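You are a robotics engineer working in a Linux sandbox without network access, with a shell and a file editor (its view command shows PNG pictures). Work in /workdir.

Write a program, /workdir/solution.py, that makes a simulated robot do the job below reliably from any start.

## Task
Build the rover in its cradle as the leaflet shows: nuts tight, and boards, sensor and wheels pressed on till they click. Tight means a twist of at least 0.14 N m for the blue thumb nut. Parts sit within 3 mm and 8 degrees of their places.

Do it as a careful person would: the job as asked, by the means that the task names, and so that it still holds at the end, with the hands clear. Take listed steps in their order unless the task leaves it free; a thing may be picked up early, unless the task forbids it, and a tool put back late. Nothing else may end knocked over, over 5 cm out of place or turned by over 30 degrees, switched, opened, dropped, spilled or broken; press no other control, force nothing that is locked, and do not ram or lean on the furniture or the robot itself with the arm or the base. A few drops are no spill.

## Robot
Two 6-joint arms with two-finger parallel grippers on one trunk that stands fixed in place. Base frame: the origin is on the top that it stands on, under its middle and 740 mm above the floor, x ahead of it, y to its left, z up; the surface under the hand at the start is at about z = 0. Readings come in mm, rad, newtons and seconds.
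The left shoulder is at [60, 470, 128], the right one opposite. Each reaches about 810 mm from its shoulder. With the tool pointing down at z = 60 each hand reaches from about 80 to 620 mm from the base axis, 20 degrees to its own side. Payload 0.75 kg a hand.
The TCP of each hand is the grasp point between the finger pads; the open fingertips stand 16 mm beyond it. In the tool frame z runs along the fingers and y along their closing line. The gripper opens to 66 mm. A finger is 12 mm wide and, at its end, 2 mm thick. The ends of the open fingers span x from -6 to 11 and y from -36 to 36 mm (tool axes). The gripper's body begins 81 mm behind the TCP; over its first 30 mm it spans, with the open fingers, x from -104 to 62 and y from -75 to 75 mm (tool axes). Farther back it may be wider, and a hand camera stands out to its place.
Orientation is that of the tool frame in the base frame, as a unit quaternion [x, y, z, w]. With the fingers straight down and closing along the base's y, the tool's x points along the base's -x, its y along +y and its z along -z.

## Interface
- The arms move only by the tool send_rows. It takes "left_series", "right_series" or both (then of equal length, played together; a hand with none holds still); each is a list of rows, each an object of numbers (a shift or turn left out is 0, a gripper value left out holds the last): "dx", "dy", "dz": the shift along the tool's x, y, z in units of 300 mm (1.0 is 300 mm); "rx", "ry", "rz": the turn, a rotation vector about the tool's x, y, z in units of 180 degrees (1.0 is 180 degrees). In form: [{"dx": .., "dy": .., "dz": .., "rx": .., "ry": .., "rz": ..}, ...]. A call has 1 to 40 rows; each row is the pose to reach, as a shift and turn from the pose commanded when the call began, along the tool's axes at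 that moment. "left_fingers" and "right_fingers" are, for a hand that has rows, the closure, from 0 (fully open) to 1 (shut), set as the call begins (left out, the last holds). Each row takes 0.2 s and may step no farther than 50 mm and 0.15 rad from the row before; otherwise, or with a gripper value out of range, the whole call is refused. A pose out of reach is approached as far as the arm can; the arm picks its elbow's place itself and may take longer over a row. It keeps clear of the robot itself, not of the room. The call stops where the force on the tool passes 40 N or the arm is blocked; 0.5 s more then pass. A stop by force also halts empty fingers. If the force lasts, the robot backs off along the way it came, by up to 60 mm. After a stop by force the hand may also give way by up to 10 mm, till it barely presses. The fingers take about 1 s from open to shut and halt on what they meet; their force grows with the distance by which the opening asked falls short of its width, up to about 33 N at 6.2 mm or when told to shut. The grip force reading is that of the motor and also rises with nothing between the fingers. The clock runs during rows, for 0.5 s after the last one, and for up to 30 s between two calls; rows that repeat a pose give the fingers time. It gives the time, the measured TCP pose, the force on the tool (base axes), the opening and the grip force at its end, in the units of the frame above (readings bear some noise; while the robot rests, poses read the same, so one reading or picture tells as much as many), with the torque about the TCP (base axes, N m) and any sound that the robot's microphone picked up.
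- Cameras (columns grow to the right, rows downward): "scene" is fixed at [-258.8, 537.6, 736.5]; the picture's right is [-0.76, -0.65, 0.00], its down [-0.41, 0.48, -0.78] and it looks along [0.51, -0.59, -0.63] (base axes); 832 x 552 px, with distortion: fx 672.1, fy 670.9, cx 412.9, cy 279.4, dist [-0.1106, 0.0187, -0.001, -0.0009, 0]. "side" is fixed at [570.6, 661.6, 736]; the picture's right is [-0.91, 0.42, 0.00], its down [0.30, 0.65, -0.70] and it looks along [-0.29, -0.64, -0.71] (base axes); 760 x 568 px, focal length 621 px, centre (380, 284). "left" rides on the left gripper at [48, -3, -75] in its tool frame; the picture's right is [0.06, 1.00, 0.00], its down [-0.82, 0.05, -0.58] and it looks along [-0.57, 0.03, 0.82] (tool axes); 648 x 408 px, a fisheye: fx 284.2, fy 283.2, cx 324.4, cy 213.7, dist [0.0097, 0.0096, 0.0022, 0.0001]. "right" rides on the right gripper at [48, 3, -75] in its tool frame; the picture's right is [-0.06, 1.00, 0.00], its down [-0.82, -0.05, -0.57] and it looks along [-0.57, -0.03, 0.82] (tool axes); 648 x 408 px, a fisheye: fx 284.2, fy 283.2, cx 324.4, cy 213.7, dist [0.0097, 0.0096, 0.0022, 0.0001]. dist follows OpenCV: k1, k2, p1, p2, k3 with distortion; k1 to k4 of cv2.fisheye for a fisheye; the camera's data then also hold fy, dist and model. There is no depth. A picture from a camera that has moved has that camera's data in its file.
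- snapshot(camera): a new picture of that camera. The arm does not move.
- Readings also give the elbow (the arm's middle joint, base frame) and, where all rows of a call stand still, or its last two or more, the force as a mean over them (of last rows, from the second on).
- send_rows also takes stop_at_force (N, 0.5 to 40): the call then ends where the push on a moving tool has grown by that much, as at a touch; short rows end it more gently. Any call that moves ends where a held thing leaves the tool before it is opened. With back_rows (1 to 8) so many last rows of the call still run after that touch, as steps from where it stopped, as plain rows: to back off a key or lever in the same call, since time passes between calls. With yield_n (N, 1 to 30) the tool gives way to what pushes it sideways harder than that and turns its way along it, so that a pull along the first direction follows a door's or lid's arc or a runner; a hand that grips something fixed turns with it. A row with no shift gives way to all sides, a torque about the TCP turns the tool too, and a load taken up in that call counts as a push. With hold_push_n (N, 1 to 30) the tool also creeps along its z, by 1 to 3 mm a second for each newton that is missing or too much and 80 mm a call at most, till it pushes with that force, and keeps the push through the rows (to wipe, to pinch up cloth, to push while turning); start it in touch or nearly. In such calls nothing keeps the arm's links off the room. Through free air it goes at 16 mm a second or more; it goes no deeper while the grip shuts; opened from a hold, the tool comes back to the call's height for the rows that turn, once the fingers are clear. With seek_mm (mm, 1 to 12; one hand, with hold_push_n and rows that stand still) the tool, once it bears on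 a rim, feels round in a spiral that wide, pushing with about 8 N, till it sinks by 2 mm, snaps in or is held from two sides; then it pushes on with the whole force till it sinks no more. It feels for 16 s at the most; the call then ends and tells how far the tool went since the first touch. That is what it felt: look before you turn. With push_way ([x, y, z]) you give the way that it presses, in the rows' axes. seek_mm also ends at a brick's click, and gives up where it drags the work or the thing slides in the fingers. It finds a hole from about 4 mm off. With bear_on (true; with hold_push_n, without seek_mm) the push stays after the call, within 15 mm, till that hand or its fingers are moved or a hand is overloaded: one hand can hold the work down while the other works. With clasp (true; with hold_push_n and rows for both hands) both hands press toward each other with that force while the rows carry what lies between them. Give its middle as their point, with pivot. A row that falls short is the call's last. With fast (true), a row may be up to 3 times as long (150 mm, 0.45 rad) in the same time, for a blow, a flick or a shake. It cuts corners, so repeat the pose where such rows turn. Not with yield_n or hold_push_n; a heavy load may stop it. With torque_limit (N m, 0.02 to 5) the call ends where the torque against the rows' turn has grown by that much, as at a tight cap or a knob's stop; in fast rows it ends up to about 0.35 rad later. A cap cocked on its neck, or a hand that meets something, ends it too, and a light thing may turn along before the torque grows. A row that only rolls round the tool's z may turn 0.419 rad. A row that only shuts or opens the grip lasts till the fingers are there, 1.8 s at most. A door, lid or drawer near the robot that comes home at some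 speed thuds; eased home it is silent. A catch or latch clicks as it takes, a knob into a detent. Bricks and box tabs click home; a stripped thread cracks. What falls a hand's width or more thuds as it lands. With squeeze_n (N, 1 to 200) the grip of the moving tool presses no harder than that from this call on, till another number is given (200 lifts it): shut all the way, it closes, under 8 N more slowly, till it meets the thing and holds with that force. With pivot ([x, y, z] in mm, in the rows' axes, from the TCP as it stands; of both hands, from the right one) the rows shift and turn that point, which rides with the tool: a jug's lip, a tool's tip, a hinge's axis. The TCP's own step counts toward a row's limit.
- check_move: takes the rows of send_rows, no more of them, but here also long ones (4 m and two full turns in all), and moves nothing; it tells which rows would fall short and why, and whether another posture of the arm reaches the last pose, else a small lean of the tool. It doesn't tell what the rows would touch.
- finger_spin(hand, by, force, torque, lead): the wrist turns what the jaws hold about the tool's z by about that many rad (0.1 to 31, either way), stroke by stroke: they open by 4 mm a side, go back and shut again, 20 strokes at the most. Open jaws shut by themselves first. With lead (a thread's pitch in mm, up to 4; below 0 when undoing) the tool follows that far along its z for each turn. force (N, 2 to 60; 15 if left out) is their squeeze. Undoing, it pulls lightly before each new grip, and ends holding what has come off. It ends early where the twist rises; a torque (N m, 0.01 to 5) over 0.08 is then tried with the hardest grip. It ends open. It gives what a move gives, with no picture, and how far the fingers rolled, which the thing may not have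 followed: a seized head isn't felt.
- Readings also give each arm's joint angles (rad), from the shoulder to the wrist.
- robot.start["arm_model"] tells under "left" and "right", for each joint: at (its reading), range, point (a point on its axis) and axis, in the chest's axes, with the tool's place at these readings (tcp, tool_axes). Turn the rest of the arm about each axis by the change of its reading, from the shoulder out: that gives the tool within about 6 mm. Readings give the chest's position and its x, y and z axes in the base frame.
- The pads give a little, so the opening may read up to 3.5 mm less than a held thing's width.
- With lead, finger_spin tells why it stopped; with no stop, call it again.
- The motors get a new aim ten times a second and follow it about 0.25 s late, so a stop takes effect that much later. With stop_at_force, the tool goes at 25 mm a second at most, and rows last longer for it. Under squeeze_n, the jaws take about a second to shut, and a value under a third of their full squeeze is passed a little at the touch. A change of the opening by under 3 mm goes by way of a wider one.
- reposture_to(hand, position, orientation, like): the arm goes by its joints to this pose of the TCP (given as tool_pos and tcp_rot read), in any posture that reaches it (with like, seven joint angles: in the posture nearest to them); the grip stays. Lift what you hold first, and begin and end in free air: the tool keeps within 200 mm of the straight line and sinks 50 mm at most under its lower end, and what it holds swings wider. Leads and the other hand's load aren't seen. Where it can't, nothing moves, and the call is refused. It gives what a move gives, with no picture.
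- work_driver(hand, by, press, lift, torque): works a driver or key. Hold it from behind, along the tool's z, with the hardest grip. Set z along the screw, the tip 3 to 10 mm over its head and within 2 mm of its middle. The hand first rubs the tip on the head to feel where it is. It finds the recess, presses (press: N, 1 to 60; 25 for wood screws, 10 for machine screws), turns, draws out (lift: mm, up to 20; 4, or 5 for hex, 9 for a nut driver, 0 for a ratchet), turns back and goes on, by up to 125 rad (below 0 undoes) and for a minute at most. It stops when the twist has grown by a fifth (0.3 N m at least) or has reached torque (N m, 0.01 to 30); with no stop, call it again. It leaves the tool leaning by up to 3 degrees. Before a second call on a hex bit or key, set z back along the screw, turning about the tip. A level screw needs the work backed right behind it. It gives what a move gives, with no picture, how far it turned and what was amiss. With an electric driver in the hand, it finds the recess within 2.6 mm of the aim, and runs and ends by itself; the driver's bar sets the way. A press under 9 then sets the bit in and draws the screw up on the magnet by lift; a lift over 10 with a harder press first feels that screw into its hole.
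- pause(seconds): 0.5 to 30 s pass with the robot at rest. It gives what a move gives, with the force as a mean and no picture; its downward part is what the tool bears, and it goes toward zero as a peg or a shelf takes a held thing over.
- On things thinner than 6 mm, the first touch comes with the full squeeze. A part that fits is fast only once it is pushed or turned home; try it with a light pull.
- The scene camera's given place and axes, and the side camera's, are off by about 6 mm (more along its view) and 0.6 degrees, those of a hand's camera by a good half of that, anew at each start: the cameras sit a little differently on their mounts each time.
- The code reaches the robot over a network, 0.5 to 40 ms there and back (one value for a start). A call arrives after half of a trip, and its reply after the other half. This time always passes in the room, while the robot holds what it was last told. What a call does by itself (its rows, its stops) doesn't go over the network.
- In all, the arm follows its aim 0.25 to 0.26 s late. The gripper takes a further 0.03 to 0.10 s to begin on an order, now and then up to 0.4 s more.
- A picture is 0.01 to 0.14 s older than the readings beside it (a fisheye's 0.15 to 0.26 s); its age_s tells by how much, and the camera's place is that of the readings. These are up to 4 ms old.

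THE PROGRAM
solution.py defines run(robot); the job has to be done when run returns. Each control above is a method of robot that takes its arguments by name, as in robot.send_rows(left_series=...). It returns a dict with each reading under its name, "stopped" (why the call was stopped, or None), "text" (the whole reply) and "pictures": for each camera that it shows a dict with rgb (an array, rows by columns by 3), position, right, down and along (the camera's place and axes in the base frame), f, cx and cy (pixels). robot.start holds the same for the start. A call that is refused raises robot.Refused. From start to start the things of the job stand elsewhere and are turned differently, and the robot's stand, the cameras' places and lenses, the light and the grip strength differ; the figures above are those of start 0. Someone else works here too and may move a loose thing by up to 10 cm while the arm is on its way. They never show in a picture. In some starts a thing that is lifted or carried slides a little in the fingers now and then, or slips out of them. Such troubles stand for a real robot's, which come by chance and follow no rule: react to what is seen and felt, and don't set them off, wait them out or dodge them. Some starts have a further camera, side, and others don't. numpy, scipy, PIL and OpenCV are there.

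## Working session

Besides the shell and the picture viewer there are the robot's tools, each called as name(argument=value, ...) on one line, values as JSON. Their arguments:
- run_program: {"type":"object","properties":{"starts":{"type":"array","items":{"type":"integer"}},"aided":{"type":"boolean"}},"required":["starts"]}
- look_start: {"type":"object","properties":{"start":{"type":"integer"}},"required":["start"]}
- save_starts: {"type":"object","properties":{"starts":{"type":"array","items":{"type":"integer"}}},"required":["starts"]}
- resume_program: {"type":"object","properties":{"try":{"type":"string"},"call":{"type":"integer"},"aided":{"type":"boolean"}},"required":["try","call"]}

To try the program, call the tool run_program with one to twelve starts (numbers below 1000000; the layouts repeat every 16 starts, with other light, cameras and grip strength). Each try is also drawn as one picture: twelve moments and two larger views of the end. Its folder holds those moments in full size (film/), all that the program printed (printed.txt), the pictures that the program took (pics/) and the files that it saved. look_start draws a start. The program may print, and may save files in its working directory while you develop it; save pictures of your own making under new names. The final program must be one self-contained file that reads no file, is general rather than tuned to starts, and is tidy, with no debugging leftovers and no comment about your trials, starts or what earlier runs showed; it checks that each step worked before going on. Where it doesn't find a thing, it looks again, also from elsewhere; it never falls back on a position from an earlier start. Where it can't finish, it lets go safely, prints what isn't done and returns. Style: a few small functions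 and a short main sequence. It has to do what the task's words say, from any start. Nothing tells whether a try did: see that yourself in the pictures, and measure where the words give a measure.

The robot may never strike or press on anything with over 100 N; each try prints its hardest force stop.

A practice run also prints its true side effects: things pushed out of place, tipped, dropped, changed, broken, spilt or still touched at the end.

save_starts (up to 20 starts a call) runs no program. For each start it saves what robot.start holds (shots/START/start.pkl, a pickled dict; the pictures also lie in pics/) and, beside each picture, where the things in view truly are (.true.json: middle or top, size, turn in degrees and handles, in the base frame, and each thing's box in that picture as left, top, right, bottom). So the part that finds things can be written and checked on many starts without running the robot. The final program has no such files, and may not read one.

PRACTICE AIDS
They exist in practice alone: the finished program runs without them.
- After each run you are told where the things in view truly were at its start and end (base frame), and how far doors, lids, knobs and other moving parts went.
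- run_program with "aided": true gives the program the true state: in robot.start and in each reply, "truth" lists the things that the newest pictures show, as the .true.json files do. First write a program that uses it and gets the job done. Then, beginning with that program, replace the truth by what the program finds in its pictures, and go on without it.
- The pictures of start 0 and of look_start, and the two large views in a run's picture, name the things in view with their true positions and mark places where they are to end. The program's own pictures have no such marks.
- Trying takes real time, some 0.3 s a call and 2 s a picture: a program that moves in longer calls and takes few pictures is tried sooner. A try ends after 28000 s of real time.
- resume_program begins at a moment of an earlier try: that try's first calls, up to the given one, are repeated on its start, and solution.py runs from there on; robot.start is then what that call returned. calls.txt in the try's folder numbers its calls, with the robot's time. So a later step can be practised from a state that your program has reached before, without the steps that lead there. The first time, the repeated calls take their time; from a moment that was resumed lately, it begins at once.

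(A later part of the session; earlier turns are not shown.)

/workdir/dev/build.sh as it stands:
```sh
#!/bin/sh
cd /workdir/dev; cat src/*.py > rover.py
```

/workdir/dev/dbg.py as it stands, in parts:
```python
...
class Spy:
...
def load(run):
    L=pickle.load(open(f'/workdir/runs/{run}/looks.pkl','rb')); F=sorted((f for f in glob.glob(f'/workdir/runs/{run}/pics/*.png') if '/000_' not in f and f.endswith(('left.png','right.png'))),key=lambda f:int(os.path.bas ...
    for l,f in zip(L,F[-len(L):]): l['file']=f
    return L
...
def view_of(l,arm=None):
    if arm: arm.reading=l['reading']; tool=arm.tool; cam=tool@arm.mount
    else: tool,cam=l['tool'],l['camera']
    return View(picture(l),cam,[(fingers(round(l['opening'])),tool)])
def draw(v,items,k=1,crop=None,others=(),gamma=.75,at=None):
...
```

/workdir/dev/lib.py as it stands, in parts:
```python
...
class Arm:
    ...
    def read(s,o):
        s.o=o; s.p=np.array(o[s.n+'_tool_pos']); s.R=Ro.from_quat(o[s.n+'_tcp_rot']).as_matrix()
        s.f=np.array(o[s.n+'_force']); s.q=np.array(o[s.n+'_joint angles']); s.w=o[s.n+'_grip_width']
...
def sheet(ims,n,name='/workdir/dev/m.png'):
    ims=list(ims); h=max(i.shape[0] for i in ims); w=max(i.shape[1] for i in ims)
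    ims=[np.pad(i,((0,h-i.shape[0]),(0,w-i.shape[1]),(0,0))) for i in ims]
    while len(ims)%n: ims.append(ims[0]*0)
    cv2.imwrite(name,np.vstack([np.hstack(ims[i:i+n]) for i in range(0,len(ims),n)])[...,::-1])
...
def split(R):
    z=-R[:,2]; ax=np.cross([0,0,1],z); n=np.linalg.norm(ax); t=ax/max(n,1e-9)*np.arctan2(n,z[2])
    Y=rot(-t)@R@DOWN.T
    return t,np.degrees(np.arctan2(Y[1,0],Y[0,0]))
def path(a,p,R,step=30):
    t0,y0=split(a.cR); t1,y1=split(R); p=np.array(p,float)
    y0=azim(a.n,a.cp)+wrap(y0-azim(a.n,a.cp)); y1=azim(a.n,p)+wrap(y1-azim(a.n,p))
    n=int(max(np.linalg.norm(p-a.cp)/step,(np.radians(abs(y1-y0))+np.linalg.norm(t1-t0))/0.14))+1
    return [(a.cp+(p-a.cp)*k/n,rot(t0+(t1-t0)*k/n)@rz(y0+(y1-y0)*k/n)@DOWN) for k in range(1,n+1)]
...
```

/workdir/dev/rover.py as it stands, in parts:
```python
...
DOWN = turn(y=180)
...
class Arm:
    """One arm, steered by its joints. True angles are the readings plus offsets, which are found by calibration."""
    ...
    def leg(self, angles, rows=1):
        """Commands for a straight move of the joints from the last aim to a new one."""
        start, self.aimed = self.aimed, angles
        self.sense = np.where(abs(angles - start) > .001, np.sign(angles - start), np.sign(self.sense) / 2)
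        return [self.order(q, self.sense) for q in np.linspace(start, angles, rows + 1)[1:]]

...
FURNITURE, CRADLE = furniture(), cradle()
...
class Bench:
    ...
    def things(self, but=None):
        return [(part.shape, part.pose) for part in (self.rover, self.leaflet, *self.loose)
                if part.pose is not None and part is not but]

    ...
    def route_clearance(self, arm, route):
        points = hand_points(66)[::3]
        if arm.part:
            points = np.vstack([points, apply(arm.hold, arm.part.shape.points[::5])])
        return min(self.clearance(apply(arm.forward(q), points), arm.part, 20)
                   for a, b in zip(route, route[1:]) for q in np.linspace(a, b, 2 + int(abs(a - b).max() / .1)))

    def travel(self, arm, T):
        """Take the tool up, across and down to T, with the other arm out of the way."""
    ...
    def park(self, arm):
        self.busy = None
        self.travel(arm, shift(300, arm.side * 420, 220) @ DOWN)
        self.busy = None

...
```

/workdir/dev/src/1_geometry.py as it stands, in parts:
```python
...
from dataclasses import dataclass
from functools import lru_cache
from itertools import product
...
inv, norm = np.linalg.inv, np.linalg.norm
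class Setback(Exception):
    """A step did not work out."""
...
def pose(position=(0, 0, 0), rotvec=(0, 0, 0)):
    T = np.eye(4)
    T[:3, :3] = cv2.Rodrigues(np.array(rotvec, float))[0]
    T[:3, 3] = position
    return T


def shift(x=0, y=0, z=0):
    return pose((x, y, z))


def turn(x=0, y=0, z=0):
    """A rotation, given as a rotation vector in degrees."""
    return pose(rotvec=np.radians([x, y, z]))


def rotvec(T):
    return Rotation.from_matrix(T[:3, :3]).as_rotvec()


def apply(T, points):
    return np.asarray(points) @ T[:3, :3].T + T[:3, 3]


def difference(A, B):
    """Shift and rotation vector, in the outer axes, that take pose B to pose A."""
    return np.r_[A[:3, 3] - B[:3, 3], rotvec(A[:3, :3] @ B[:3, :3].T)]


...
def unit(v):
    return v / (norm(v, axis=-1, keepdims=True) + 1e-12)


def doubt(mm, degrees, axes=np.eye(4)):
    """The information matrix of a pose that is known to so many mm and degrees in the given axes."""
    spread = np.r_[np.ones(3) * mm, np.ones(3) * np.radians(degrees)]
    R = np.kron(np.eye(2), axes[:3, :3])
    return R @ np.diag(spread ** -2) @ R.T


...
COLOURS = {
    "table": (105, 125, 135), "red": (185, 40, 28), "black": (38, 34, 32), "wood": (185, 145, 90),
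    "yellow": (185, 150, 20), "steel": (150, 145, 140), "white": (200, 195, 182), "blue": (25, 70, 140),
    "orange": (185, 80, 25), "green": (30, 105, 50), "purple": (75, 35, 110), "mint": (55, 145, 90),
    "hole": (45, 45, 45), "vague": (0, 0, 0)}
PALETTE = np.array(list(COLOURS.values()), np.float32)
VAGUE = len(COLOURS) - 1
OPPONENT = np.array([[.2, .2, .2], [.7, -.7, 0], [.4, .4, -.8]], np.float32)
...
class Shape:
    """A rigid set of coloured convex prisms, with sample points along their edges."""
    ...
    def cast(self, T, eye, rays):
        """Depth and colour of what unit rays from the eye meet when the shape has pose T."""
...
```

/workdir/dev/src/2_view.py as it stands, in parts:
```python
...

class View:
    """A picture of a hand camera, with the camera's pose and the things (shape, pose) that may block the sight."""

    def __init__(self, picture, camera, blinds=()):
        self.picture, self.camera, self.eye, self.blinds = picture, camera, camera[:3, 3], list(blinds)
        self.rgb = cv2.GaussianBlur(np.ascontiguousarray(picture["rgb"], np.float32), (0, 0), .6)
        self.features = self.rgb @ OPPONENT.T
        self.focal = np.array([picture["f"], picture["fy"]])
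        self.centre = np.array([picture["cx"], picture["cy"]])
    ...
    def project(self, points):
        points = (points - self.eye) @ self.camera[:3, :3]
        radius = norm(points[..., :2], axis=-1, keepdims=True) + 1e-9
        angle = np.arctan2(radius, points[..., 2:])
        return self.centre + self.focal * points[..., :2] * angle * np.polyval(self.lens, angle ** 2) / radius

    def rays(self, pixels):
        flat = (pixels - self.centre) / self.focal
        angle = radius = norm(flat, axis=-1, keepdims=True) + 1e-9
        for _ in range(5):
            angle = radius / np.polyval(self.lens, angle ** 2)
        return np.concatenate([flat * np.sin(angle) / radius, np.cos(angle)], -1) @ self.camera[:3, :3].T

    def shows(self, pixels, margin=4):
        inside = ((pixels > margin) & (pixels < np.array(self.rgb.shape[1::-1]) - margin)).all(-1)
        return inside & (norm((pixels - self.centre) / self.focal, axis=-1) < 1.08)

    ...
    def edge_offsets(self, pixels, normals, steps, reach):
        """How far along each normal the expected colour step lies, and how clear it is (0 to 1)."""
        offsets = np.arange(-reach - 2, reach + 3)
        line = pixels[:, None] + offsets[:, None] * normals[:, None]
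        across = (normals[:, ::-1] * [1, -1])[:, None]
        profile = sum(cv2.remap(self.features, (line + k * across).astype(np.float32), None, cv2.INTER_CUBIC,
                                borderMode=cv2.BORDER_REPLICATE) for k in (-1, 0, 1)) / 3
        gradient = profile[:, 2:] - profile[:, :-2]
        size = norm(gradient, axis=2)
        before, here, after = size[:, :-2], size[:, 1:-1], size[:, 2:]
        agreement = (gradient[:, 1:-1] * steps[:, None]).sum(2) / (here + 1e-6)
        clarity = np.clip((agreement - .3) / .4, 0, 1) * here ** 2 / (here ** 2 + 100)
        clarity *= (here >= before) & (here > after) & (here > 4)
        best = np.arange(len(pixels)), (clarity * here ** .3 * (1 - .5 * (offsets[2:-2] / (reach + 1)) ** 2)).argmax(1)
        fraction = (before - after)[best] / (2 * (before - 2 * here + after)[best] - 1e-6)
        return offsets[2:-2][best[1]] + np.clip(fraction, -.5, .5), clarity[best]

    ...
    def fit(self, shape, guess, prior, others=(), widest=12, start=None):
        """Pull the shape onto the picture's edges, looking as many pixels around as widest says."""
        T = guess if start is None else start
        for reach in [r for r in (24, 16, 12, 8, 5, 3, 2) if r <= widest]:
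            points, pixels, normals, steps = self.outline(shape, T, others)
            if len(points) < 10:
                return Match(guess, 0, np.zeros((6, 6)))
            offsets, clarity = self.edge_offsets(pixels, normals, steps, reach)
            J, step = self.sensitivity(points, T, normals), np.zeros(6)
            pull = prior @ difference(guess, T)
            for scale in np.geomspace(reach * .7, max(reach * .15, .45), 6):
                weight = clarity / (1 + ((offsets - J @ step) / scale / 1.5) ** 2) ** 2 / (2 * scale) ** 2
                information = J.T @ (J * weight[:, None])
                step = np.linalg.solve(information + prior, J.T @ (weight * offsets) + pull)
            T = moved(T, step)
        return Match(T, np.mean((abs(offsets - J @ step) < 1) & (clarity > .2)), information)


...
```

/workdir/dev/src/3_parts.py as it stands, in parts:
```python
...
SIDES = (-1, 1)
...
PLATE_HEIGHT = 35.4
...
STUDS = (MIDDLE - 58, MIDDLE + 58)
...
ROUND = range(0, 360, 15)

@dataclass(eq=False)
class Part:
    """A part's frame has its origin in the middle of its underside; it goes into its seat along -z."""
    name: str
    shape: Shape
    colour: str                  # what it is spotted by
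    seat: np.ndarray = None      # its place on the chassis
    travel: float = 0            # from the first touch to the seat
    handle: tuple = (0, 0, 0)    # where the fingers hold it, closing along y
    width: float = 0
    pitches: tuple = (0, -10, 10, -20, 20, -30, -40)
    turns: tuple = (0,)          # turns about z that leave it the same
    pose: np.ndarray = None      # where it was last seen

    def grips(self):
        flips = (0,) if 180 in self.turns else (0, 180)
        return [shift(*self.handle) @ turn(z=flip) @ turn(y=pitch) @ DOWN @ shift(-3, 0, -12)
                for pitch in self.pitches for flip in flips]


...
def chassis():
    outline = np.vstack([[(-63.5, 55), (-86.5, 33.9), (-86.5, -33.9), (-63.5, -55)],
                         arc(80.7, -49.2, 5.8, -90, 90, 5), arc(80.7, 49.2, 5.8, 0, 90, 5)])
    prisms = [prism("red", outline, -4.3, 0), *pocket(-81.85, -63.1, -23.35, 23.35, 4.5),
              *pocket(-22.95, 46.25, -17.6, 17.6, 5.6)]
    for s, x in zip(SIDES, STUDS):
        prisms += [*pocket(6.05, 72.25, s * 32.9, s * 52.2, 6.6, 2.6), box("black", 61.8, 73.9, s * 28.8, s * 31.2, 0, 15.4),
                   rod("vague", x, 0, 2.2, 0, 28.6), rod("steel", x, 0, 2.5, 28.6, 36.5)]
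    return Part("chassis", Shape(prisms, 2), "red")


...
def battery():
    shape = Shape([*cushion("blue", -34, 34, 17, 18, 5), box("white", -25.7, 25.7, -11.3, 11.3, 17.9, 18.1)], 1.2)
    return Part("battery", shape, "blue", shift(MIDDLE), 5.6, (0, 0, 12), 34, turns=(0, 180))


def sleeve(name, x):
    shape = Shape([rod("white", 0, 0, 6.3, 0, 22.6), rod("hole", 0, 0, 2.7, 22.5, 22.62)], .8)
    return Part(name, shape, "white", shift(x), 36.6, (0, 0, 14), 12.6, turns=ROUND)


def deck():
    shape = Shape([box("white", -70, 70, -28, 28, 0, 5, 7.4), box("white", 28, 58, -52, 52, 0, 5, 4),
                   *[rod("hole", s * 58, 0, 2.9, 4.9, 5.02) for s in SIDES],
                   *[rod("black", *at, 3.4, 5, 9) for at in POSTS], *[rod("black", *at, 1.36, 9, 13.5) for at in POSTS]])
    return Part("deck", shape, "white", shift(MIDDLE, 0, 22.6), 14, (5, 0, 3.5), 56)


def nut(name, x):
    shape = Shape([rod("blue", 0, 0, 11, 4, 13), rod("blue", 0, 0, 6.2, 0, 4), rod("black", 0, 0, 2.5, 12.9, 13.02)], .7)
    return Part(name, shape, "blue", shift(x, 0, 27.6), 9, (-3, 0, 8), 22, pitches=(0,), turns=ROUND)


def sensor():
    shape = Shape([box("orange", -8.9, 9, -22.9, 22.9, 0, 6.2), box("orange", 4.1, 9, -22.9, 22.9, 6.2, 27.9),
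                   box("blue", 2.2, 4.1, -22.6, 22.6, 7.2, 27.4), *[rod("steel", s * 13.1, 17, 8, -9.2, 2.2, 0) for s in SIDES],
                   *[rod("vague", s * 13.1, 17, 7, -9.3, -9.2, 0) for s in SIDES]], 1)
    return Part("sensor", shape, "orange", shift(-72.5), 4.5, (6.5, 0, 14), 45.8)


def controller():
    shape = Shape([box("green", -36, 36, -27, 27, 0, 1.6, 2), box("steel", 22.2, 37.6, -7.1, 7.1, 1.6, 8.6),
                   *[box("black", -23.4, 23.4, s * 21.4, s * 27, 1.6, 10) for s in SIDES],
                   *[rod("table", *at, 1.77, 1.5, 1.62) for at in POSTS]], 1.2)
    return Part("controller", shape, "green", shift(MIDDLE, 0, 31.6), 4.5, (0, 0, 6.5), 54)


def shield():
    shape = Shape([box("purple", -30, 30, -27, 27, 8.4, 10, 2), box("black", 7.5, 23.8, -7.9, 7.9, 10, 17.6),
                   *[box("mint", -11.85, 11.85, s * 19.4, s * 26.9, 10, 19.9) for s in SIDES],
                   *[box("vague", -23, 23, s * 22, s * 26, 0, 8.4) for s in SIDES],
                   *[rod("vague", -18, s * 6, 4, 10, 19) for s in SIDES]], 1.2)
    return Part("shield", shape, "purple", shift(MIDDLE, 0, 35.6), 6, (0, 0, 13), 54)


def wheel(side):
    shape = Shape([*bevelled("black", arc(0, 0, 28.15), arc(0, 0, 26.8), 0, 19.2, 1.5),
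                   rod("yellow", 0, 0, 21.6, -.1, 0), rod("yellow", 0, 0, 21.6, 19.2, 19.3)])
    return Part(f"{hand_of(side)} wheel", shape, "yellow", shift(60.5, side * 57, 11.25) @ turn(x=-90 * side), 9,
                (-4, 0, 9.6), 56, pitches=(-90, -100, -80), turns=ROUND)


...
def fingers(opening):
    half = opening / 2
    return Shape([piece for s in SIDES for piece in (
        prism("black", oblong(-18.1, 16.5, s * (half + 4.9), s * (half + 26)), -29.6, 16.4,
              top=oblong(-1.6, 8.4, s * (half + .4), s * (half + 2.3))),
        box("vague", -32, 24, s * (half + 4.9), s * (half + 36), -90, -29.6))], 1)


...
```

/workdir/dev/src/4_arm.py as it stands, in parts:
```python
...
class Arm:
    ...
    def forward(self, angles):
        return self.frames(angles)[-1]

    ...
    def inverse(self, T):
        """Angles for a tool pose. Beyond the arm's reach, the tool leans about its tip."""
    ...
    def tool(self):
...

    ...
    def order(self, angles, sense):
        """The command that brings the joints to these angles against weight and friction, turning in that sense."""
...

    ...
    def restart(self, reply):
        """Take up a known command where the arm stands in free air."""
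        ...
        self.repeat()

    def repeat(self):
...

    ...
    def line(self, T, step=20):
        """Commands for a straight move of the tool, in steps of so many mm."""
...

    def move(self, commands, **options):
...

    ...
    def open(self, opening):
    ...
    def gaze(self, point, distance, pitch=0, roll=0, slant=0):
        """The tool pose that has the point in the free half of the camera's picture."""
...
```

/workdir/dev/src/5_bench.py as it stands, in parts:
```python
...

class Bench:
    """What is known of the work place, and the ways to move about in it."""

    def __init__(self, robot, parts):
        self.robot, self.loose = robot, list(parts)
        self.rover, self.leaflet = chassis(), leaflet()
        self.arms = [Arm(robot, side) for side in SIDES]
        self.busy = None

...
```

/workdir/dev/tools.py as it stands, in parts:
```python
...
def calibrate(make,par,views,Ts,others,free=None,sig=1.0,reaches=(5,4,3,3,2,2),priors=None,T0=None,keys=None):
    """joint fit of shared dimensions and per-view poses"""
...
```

View /workdir/dev/m.png

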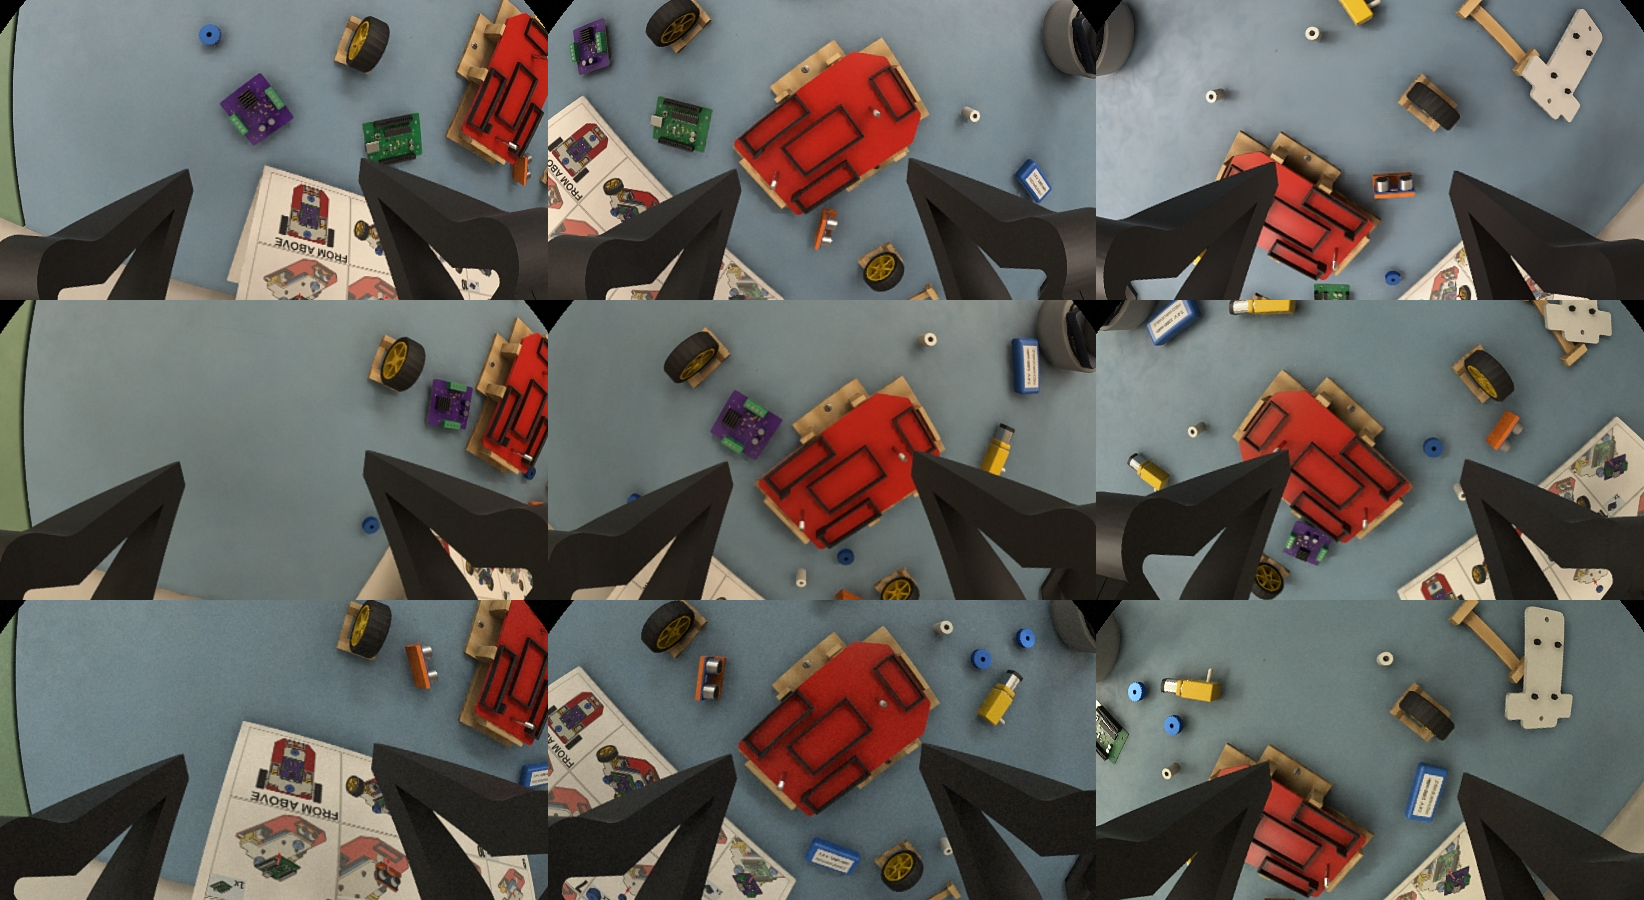

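```bash
cd /workdir/dev; python3 - <<'E'
s=open('src/2_view.py').read()
s=s.replace('''class View:''','''SPOT_COLOURS = {    # least and most hue (from magenta on), saturation and value
    "red": ((15, .45, 60), (42, 1, 999)), "orange": ((43, .62, 60), (62, 1, 999)), "yellow": ((67, .62, 70), (92, 1, 999)),
    "green": ((125, .35, 35), (195, 1, 999)), "blue": ((228, .52, 45), (262, 1, 999)), "purple": ((282, .3, 35), (335, 1, 999)),
    "white": ((0, 0, 105), (150, .3, 999)), "black": ((0, 0, 0), (360, .45, 72))}


def tint(rgb):
    """Colour coordinates in which shading counts little."""
    level = rgb.mean(-1, keepdims=True) + 20
    return np.concatenate([rgb @ OPPONENT[1:].T / level, .5 * np.log(level)], -1)


@dataclass
class Match:
    pose: np.ndarray
    score: float
    information: np.ndarray = None


def best(matches):
    return max(matches, key=lambda match: match.score, default=Match(None, 0))


class View:''')
s=s[:s.rindex('\n@dataclass')]
s=s.replace("Match(guess, 0, np.zeros((6, 6)))","Match(guess, 0)")
s=s.replace("best = np.arange","peak = np.arange").replace("[best]","[peak]").replace("[best[1]]","[peak[1]]")
s+='''    @cached_property
    def balanced(self):
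        """The picture with its colours scaled so that the table has its usual one."""
        pixels = self.rgb[:170:3, 170:-170:3].reshape(-1, 3)
        table = pixels[(pixels[:, 0] < pixels[:, 1]) & (pixels[:, 0] > 45)]
        return self.rgb * PALETTE[0] / np.median(np.vstack([table, PALETTE[0]]), 0)

    def ground(self, pixel, height):
        ray = self.rays(pixel)
        return self.eye + ray * (height - self.eye[2]) / min(ray[2], -.01)

    def patches(self, colour):
        """Middle and area, in pixels, of each patch of this colour."""
        hsv = cv2.cvtColor(self.balanced, cv2.COLOR_RGB2HSV)
        hsv[..., 0] = (hsv[..., 0] + 30) % 360
        mask = cv2.inRange(hsv, *SPOT_COLOURS[colour])
        count, labels = cv2.connectedComponents(cv2.dilate(mask, np.ones((4, 4))))
        rows, columns = np.nonzero(mask)
        areas, *sums = (np.bincount(labels[rows, columns], weights, count) for weights in (None, columns, rows))
        return [(np.array(total) / area, area) for area, *total in zip(areas, *sums) if area > 20]

    def likeness(self, part, T, others, patch=None):
        """How well the picture agrees with the part at pose T, or moved from there onto a patch of its colour."""
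        corners = self.project(apply(T, part.shape.points[::5]))
        low, high = np.clip([corners.min(0) - 6, corners.max(0) + 6], 0, self.rgb.shape[1::-1]).astype(int)
        step = int(np.prod(high - low) ** .5 / 30) + 1
        grid = np.mgrid[low[0] - step:high[0] + 2 * step:step, low[1] - step:high[1] + 2 * step:step].T
        pixels = grid.reshape(-1, 2)
        depth, colour = part.shape.cast(T, self.eye, self.rays(pixels))
        near = cv2.dilate(np.isfinite(depth).astype(np.uint8).reshape(grid.shape[:2]), np.ones((5, 5))).ravel() > 0
        if patch:
            own = pixels[colour == list(COLOURS).index(part.colour)]
            if not .25 * len(own) < patch[1] / step ** 2 < 2 * len(own):
                return Match(T, 0)
            height = apply(T, part.shape.points).mean(0)[2]
            T = pose(self.ground(patch[0], height) - self.ground(own.mean(0), height)) @ T
            pixels = pixels + (patch[0] - own.mean(0)).round().astype(int)
        seen = near & (colour != VAGUE) & self.shows(pixels)
        seen[seen] = self.cast(others, pixels[seen])[0] >= depth[seen]
        if len(set(colour[seen])) < 2:
            return Match(T, 0)
        real, ideal = (unit((t - t.mean(0)).ravel()) for t in (tint(self.balanced[pixels[seen, 1], pixels[seen, 0]]),
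                                                               tint(PALETTE[colour[seen]])))
        return Match(T, real @ ideal * (seen.sum() / (near & (colour != VAGUE)).sum()) ** .3)

    def refine(self, part, guesses, others, prior):
        """The best of the likeliest guesses, each fitted to the edges and judged by both edges and colours."""
        matches = []
        for guess in sorted(guesses, key=lambda guess: -guess.score)[:4]:
            if guess.score > .4:
                match = self.fit(part.shape, guess.pose, prior, others, min(part.shape.radii.max() / 5 + 3, 24))
                match.score = self.likeness(part, match.pose, others).score * match.score ** .5
                matches.append(match)
        return best(matches)

    def find(self, part, others=(), prior=doubt((8, 8, 1.5), (.5, .5, 10))):
        """Matches of the part, lying on the table, to each patch of its colour."""
        middle = part.shape.points.mean(0)
        for patch in self.patches(part.colour):
            spot = self.ground(patch[0], 10)
            size = patch[1] ** .5 * norm(spot - self.eye) / self.focal[0] / part.shape.radii.max()
            if .2 < size < 2.5 and norm(spot - self.eye) < 520:
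                poses = [turn(z=yaw) @ rest for rest in part.rests for yaw in ROUND
                         if yaw < 360 / len(part.turns) or abs(rest[2, 2]) < .5]
                poses = [pose(self.ground(patch[0], apply(T, middle)[2]) - apply(T, middle)) @ T for T in poses]
                yield self.refine(part, [self.likeness(part, T, (), patch) for T in poses], others, prior)


'''
open('src/2_view.py','w').write(s)
s=open('src/1_geometry.py').read().replace("import lru_cache","import cached_property, lru_cache"); open('src/1_geometry.py','w').write(s)
s=open('src/3_parts.py').read()
s=s.replace('''    pose: np.ndarray = None      # where''','''    rests: tuple = (np.eye(4),)  # the ways it can lie on the table
    pose: np.ndarray = None      # where''')
s=s.replace('Shape(prisms, 2), "red")','Shape(prisms, 2), "red", rests=(shift(z=PLATE_HEIGHT),))')
s=s.replace('wheel", shape, "yellow"','wheel", shape, "black"').replace("pitches=(-90, -100, -80), turns=ROUND)","pitches=(-90, -100, -80), turns=ROUND, rests=(shift(z=28) @ turn(x=90),))")
s+='''def kit():
    """The parts in the leaflet's order."""
    ends = list(zip(("front", "rear"), STUDS))
    return [*map(motor, SIDES), battery(), *[sleeve(f"{end} sleeve", x) for end, x in ends], deck(),
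            *[nut(f"{end} nut", x) for end, x in ends], sensor(), controller(), shield(), *map(wheel, SIDES)]


'''
open('src/3_parts.py','w').write(s)
s=open('src/5_bench.py').read()
s=s.replace('''class Bench:''','''def calibrate(arms, sightings):
    """Set the arms' joint offsets and camera mounts so that all sightings of the chassis agree. Gives its pose."""
    mounts, (_, _, first, _) = [arm.mount for arm in arms], sightings[0]
    yaw = np.arctan2(first.pose[1, 0], first.pose[0, 0])
    weights = [np.linalg.cholesky(inv(inv(match.information) + inv(doubt(.8, .25)))).T for _, _, match, _ in sightings]
    spread = np.tile(np.repeat([.05, .05, .6, .006], 3), 2)

    def adopt(x):
        for arm, mount, own in zip(arms, mounts, x[3:].reshape(2, 12)):
            arm.offsets, arm.mount = own[:6], pose(own[6:9], own[9:]) @ mount
        return pose((*first.pose[:2, 3] + x[:2], PLATE_HEIGHT), (0, 0, yaw + x[2]))

    def errors(x):
        plate = adopt(x)
        return np.concatenate([x[3:] / spread] + [
            weight @ difference(arm.forward(reading + arm.offsets) @ arm.mount @ inv(camera) @ match.pose, plate)
            for (arm, reading, match, camera), weight in zip(sightings, weights)])

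    solution = least_squares(errors, np.zeros(27), loss="soft_l1", x_scale="jac")
    if np.median(abs(solution.fun)) > 1.5:
        raise Setback("the views of the chassis do not agree")
    return adopt(solution.x)


class Bench:''')
open('src/5_bench.py','w').write(s)
E
./build.sh; cat >> dbg.py <<'E'
import lay
def offline(run):
    L=load(run); arms=[Arm(None,s) for s in SIDES]; A={a.name:a for a in arms}; S=[]
    for a in arms:
        ms=[]
        for l in [l for l in L if l['hand']==a.name][:3]:
            v=view_of(l,a); v.blinds=[]; m=v.fit(fingers(66),a.tool,doubt(4,.35),(),24); m.pose=inv(m.pose)@v.camera; ms.append(m)
        a.mount=best(ms).pose; print(a.name,[(round(float(m.score),2),inv(m.pose)[:3,3].round(1).tolist()) for m in ms])
    for l in L[12:]:
        a=A[l['hand']]; v=view_of(l,a); m=best(v.find(chassis(),(),doubt(20,5)))
        print(round(m.score,2),end=' ')
        if m.score>.5: S.append((a,l['reading'],m,v.camera))
    C=calibrate(arms,S); print('\nchassis',C[:3,3],rotvec(C)[2]*57.3,[np.degrees(a.offsets) for a in arms])
    r=np.array([difference(a.forward(q+a.offsets)@a.mount@inv(c)@m.pose,C) for a,q,m,c in S])*[1,1,1,57,57,57]; print('res',r.std(0),[inv(a.mount)[:3,3] for a in arms])
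    return L,A,C
E
cat > t1.py <<'E'
from dbg import *
for s in (0,1,4):
    t=time.time(); o=offline(f'013_start{s}'); print(time.time()-t); pickle.dump(o,open(f'/tmp/off{s}.pkl','wb'))
E
python3 t1.py
```

```text
right [(0.98, [0.1, -3.1, 97.1]), (1.0, [0.1, -3.1, 97.1]), (1.0, [0.1, -3.1, 97.1])]
left [(0.98, [-2.4, -1.5, 93.3]), (1.0, [-2.4, -1.5, 93.3]), (0.86, [-2.5, -1.6, 93.4])]
0.68 0.81 0.88 0.84 0.83 0.76 0.54 0.69 0.81 0.86 0.87 0.89 0.87 0.88 0.83 0.85 
chassis [336.26 -58.84  35.4 ] 0.041655243463253326 [array([ 0.01, -0.2 ,  0.08,  0.47,  0.12, -2.46]), array([-0.85, -0.01, -0.19,  2.12,  0.52,  0.85])]
res [0.23 0.34 0.3  0.1  0.08 0.06] [array([ 0.15, -3.45, 97.12]), array([-2.51, -1.86, 93.28])]
5.746711730957031
right [(0.96, [-0.6, -4.6, 88.7]), (0.98, [-0.6, -4.6, 88.7]), (0.99, [-0.6, -4.6, 88.7])]
left [(0.98, [2.4, -6.4, 93.9]), (1.0, [2.4, -6.4, 93.9]), (0.89, [2.4, -6.4, 93.9])]
0.72 0.83 0.87 0.83 0.86 0.79 0.63 0.75 0.78 0.86 0.87 0.89 0.87 0.88 0.83 0.84 
chassis [340.13 -13.85  35.4 ] -0.81144645121491 [array([-1.85, -0.25,  0.11,  2.3 ,  1.7 , -2.07]), array([-0.63,  0.24, -0.59, -0.27, -1.46, -6.35])]
res [0.15 0.26 0.46 0.15 0.07 0.08] [array([-0.38, -4.75, 88.63]), array([ 2.09, -6.63, 93.82])]
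5.6483564376831055
right [(0.85, [1.5, -6.9, 85.7]), (0.98, [1.5, -6.9, 85.7]), (1.0, [1.5, -6.9, 85.7])]
left [(0.99, [-1.7, 0.2, 84.4]), (1.0, [-1.7, 0.2, 84.3]), (0.72, [-1.8, 0.2, 84.5])]
0.68 0.82 0.87 0.85 0.85 0.79 0 0.66 0.8 0.86 0.89 0.89 0.89 0.88 0.85 0.86 
chassis [335.91 -57.    35.4 ] 0.3583872964900635 [array([ 0.58,  0.17, -0.27, -0.29, -0.08,  2.28]), array([-0.65,  0.72, -0.36,  3.73,  2.34,  1.3 ])]
res [0.51 0.57 0.31 0.11 0.08 0.1 ] [array([ 1.42, -6.91, 85.5 ]), array([-1.53,  0.24, 84.25])]
5.823617696762085
```

```bash
cd /workdir/dev; cat > t1.py <<'E'
from dbg import *
for s in map(int,sys.argv[1:]):
    L,A,C=pickle.load(open(f'/tmp/off{s}.pkl','rb')); V=[view_of(l,A[l['hand']]) for l in L[:12]]; TT=lay.things(s); done=set(); oth=[(chassis().shape,C),(FURNITURE,np.eye(4))]
    for p in kit():
        key=p.name.split()[-1]
        if key in done and key!='motor': continue
        done.add(key); t=time.time(); good=[];bad=[]
        for v in V:
            for m in v.find(p,oth,*([doubt(8,(5,5,10))] if key=='deck' else [])):
                if m.score<.25: continue
                tr=min((t for t in TT if key in t['name'] and (key!='motor' or 'gear' in t['name'])),key=lambda t:norm(t['centre'][:2]-m.pose[:2,3])); d=norm(tr['centre'][:2]-m.pose[:2,3])
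                yaw=(np.degrees(np.arctan2(m.pose[1,0],m.pose[0,0]))-tr['yaw']-90*(key!='motor')+90)%360-90
                if d<14: good.append(f"{m.score:.2f}@{int(tr['centre'][1])}"+(f"/{yaw:.0f}" if len(p.turns)<3 else ''))
                else: bad.append(f"{m.score:.2f}@{m.pose[0,3]:.0f},{m.pose[1,3]:.0f}")
        print(s,p.name,f'{time.time()-t:.1f}s',*sorted(good)[::-1][:7],'| BAD',*sorted(bad)[::-1][:3])
E
python3 t1.py 0 1 4
```

```text
0 right motor 1.0s 0.90@-209/-4 0.89@-209/-4 0.87@-209/-4 0.77@181/184 0.71@181/184 0.70@181/184 0.67@181/183 | BAD 0.44@397,-264 0.44@276,166 0.42@404,147
0 left motor 0.9s 0.85@-209/-4 0.84@-209/-5 0.83@-209/-5 0.80@181/184 0.77@181/184 0.69@181/183 | BAD 0.52@273,169 0.44@397,-264 0.44@381,142
0 battery 0.4s 0.87@156/-0 0.80@156/0 0.68@156/1 0.48@156/-0 | BAD
0 front sleeve 0.2s 0.79@13 0.72@122 0.62@122 0.55@13 | BAD
0 deck 0.8s 0.79@297/-0 0.76@297/0 0.73@297/-0 | BAD
0 front nut 0.1s 0.86@-403 0.75@-75 0.74@-75 0.74@-403 0.68@-403 | BAD
0 sensor 0.6s 0.62@40/1 0.60@40/-0 | BAD
0 controller 0.5s 0.69@-173/0 0.69@-173/0 0.58@-173/0 | BAD 0.25@464,-159
0 shield 0.3s 0.87@-333/-1 0.85@-333/-1 0.67@-333/-0 | BAD
0 right wheel 2.5s 0.84@135 0.80@-255 0.67@135 0.58@135 0.58@135 0.58@-255 0.50@135 | BAD
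1 right motor 1.5s 0.87@-192/-5 0.87@-192/-5 0.83@-192/-5 0.82@-192/-5 0.80@85/183 0.77@85/183 0.74@85/183 | BAD 0.52@192,118 0.43@383,-216 0.42@388,169
1 left motor 1.4s 0.85@85/183 0.82@85/183 0.82@-192/-5 0.81@85/183 0.81@-192/-5 0.79@-192/-5 0.75@-192/-5 | BAD 0.50@193,118 0.43@388,189 0.38@384,170
1 battery 0.4s 0.78@8/179 0.75@8/179 0.68@8/179 | BAD
1 front sleeve 0.2s 0.69@-79 0.64@79 0.60@79 0.53@-79 0.50@-79 0.49@-79 0.33@79 | BAD
1 deck 0.8s 0.80@359/-1 0.54@359/180 | BAD 0.25@681,-75
1 front nut 0.2s 0.84@89 0.83@-146 0.76@89 0.75@89 0.73@89 0.73@-146 0.63@89 | BAD
1 sensor 0.9s 0.82@165/-2 0.77@165/-0 0.72@165/-0 0.58@165/3 | BAD
1 controller 0.6s 0.73@-296/-0 0.70@-296/-1 0.61@-296/-0 | BAD
1 shield 0.6s 0.86@-117/-1 0.85@-117/-1 0.83@-117/-1 0.76@-117/-1 | BAD
1 right wheel 2.5s 0.82@185 0.82@-205 0.71@-205 0.69@185 | BAD 0.77@395,172
4 right motor 1.4s 0.89@-190/-4 0.88@-190/-3 0.86@-190/-3 0.85@-190/-3 0.81@30/184 0.76@30/184 0.69@30/184 | BAD 0.48@245,-174 0.43@403,149 0.42@397,-263
4 left motor 1.4s 0.87@30/184 0.84@-190/-4 0.83@-190/-3 0.82@30/184 0.82@-190/-3 0.78@-190/-4 0.75@30/184 | BAD 0.43@379,144 0.41@397,-263 0.38@249,-173
4 battery 0.5s 0.81@70/-0 0.80@70/1 0.78@70/-0 | BAD
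4 front sleeve 0.2s 0.81@154 0.77@154 0.70@-75 0.53@154 0.50@-75 0.46@-75 | BAD
4 deck 1.0s 0.77@271/-0 0.73@271/-0 0.72@271/-0 0.51@271/180 | BAD
4 front nut 0.1s 0.85@-24 0.85@-15 0.81@-24 0.74@-15 0.73@-15 0.67@-24 0.63@-24 | BAD
4 sensor 0.6s 0.71@-185/0 0.64@-185/0 | BAD
4 controller 0.3s 0.69@-92/-0 0.57@-92/180 | BAD
4 shield 0.3s 0.86@-431/1 0.76@-431/1 | BAD
4 right wheel 3.1s 0.85@135 0.77@-255 0.74@135 0.70@135 0.68@-255 0.64@135 | BAD 0.68@384,151 0.52@386,150
```

```bash
cd /workdir/dev; cat > t2.py <<'E'
from dbg import *
L,A,C=pickle.load(open(f'/tmp/off0.pkl','rb')); ims=[]
for i in (5,11,14,15,23,25):
    v=view_of(L[i],A[L[i]['hand']]); ims.append(draw(v,[(Shape(FURNITURE.prisms,4),np.eye(4))])[:,50:-50])
sheet(ims,3)
E
python3 t2.py
```

```text
(no output)
```

View /workdir/dev/m.png

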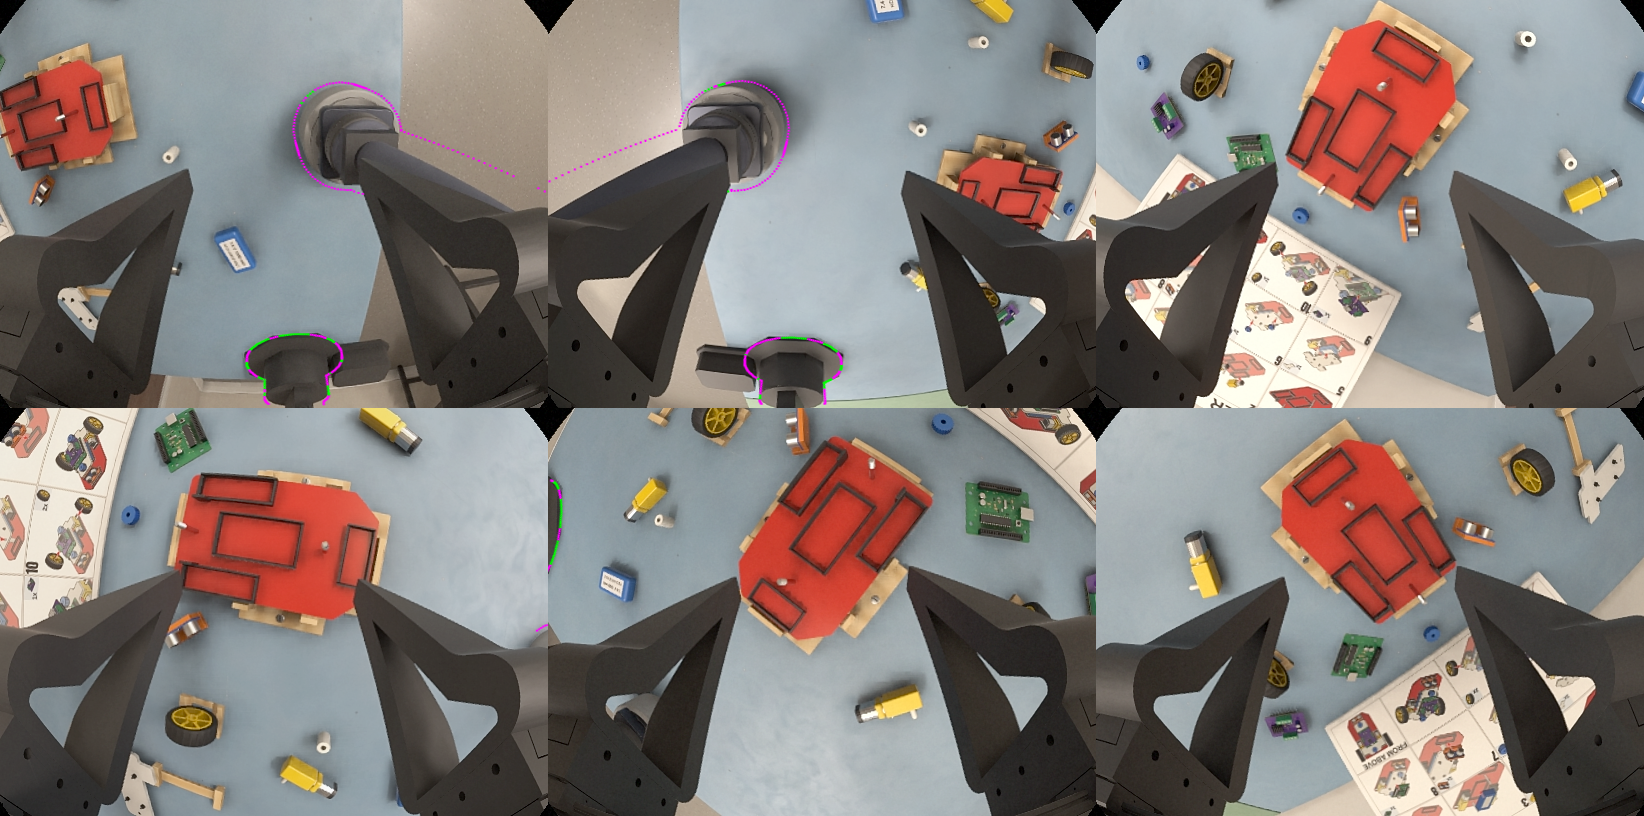

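```bash
cd /workdir/dev; cat > t2.py <<'E'
from dbg import *
ims=[]
for s,cam in ((0,'scene'),(10,'scene'),(3,'side'),(11,'side')):
    c=pickle.load(open(f'../shots/{s}/start.pkl','rb'))['pictures'][cam]
    X,Z=np.meshgrid(np.arange(-250,100),np.arange(550,-20,-1)); P=np.stack([X,X*0,Z],-1)-np.array(c['position'])
    P=P@np.array([c['right'],c['down'],c['along']]).T
    K=np.array([[c['f'],0,c['cx']],[0,c.get('fy',c['f']),c['cy']],[0,0,1]])
    uv=cv2.projectPoints(P.reshape(-1,3),np.zeros(3),np.zeros(3),K,np.array(c.get('dist',[0.]*5)))[0].reshape(*X.shape,2)
    im=cv2.remap((255*(np.array(c['rgb'])/255)**.6).astype('uint8'),uv.astype('float32'),None,1)
    for x in range(-250,100,50):
        for z in range(0,550,50): cv2.drawMarker(im,(x+250,550-z),(255,0,0) if x==0 or z%200==0 else (0,255,255),cv2.MARKER_CROSS,6)
    ims.append(im)
sheet(ims,4)
E
python3 t2.py
```

```text
(no output)
```

View /workdir/dev/m.png

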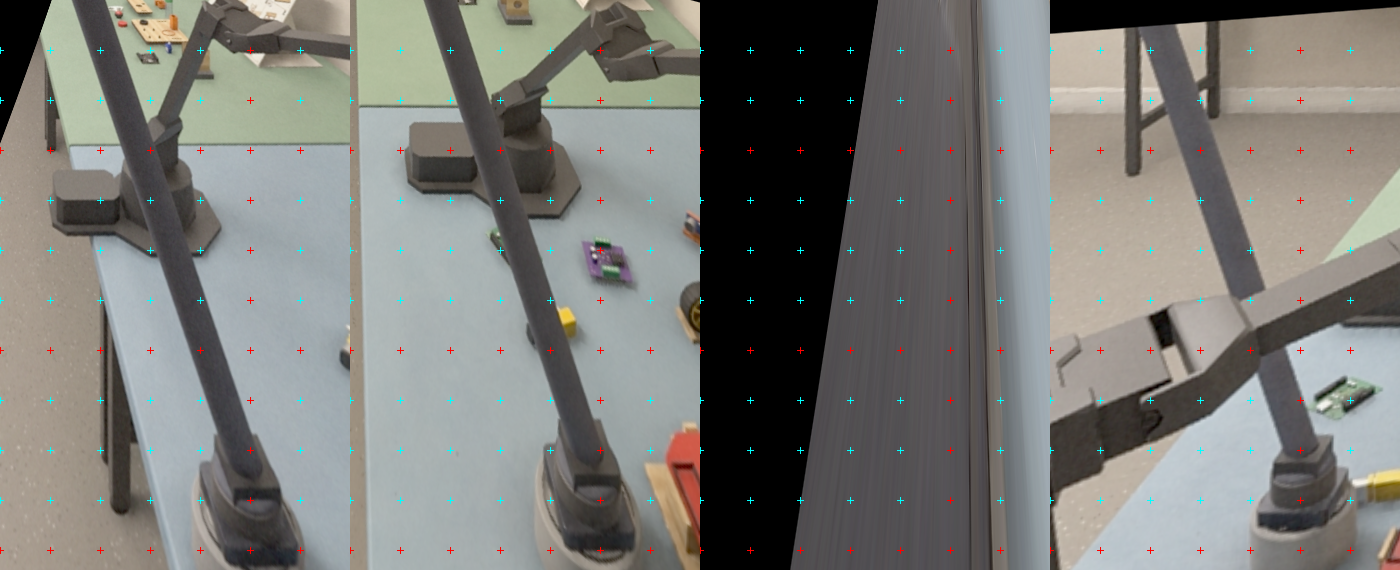

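```bash
cd /workdir/dev; cat > t2.py <<'E'
from dbg import *
ims=[]; cand=[]
for s in range(16):
    o=pickle.load(open(f'../shots/{s}/start.pkl','rb'))
    for cam,c in o['pictures'].items():
      for h in ('left','right'):
        if cam==h: continue
        T=pose(o[h+'_tool_pos'],Rotation.from_quat(o[h+'_tcp_rot']).as_rotvec()); e=apply(inv(T),c['position'])-[0,0,-100]
        if unit(apply(T,[0,0,-100])-c['position'])@c['along']>(.88 if cam in('side','scene') else .55): cand.append((s,cam,h,unit(e),T,c))
for ax in (1,0):
  for s,cam,h,e,T,c in sorted(cand,key=lambda k:-abs(k[3][ax]))[:3 if ax else 1]:
    print(s,cam,h,e)
    X,Z=np.meshgrid(np.arange(-200,150,.8),np.arange(-280,50,.8)); P=apply(T,np.stack([X*ax,X*(1-ax),Z],-1))-np.array(c['position'])
    P=P@np.array([c['right'],c['down'],c['along']]).T
    K=np.array([[c['f'],0,c['cx']],[0,c.get('fy',c['f']),c['cy']],[0,0,1]])
    uv=cv2.projectPoints(P.reshape(-1,3),np.zeros(3),np.zeros(3),K,np.array(c.get('dist',[0.]*5)))[0].reshape(*X.shape,2)
    im=cv2.remap((255*(np.array(c['rgb'])/255)**.5).astype('uint8'),uv.astype('float32'),None,1)
    for x in range(-200,150,50):
        for z in range(-250,50,50): cv2.drawMarker(im,(int((x+200)/.8),int((z+280)/.8)),(255,0,0) if x==0 or z==0 else (0,255,255),cv2.MARKER_CROSS,6)
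    ims.append(im)
sheet(ims,4)
a=Arm(None,1); b=Bench(None,[]); q0=np.array([-1.81,0.14,1.59,0.59,1.44,-0.51]); q1=a.inverse(a.gaze(np.array([189,-10,35.]),260,-15,90))
f=[np.r_[q[0], -.35, 1.95, 0, 1.54, q[5]] for q in (q0,q1)]
print(b.route_clearance(a,[q0,q1]),b.route_clearance(a,[q0,*f,q1]))
E
python3 t2.py
```

```text
12 scene left [-0.08 -0.94 -0.33]
1 scene left [-0.28 -0.92 -0.28]
12 scene right [-0.08 -0.92 -0.39]
11 scene right [ 0.79 -0.51 -0.35]
4.342328044384608 4.342328044384608
```

View /workdir/dev/m.png

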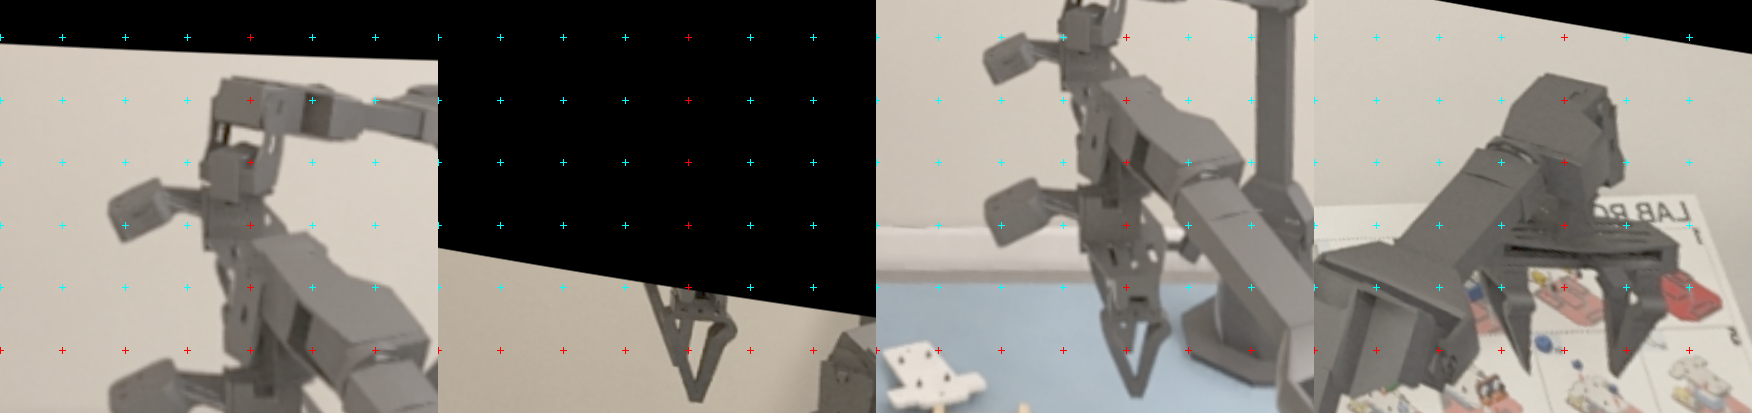

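```bash
cd /workdir; cat > solution.py <<'E'
import sys; sys.path.insert(0,'/workdir/dev')
from dbg import *
def run(robot):
    sys.stdout=open("log.txt","w",buffering=1)
    robot=Spy(robot); b=Bench(robot,[])
    for a in b.arms: a.restart(robot.start)
    for a in b.arms: b.park(a)
    q0=np.array([-1.81,0.14,1.59,0.59,1.44,-0.51]); q1=a.inverse(a.gaze(np.array([189,-10,35.]),260,-15,90))
    b.travel(a,a.forward(q1))
    for q in np.linspace(q1,q0,25):
        a.move(a.leg(q,2)); print(a.tool[:3,3],a.force,(a.reading-q)*1000)
        if norm(a.force)>18: break
    a.move(a.leg(q1)); a.open(0)
    def P(x,y,z): return shift(x,y,z)@turn(z=-90)@turn(y=-55)@DOWN@shift(z=-16)
    for y,z in ((-10,130),(-10,200),(-10,270),(-10,340),(-10,420),(45,200),(45,300)):
        b.travel(a,P(110,y,z))
        for x in range(100,-130,-10):
            a.move(a.leg(a.inverse(P(x,y,z)))); e=(a.tool-a.aim)[0,3]
            if e>14: break
        print('probe',y,z,x,apply(a.tool,(0,0,16)),a.force); a.move(a.line(P(110,y,z)))
E
```

```text
(no output)
```

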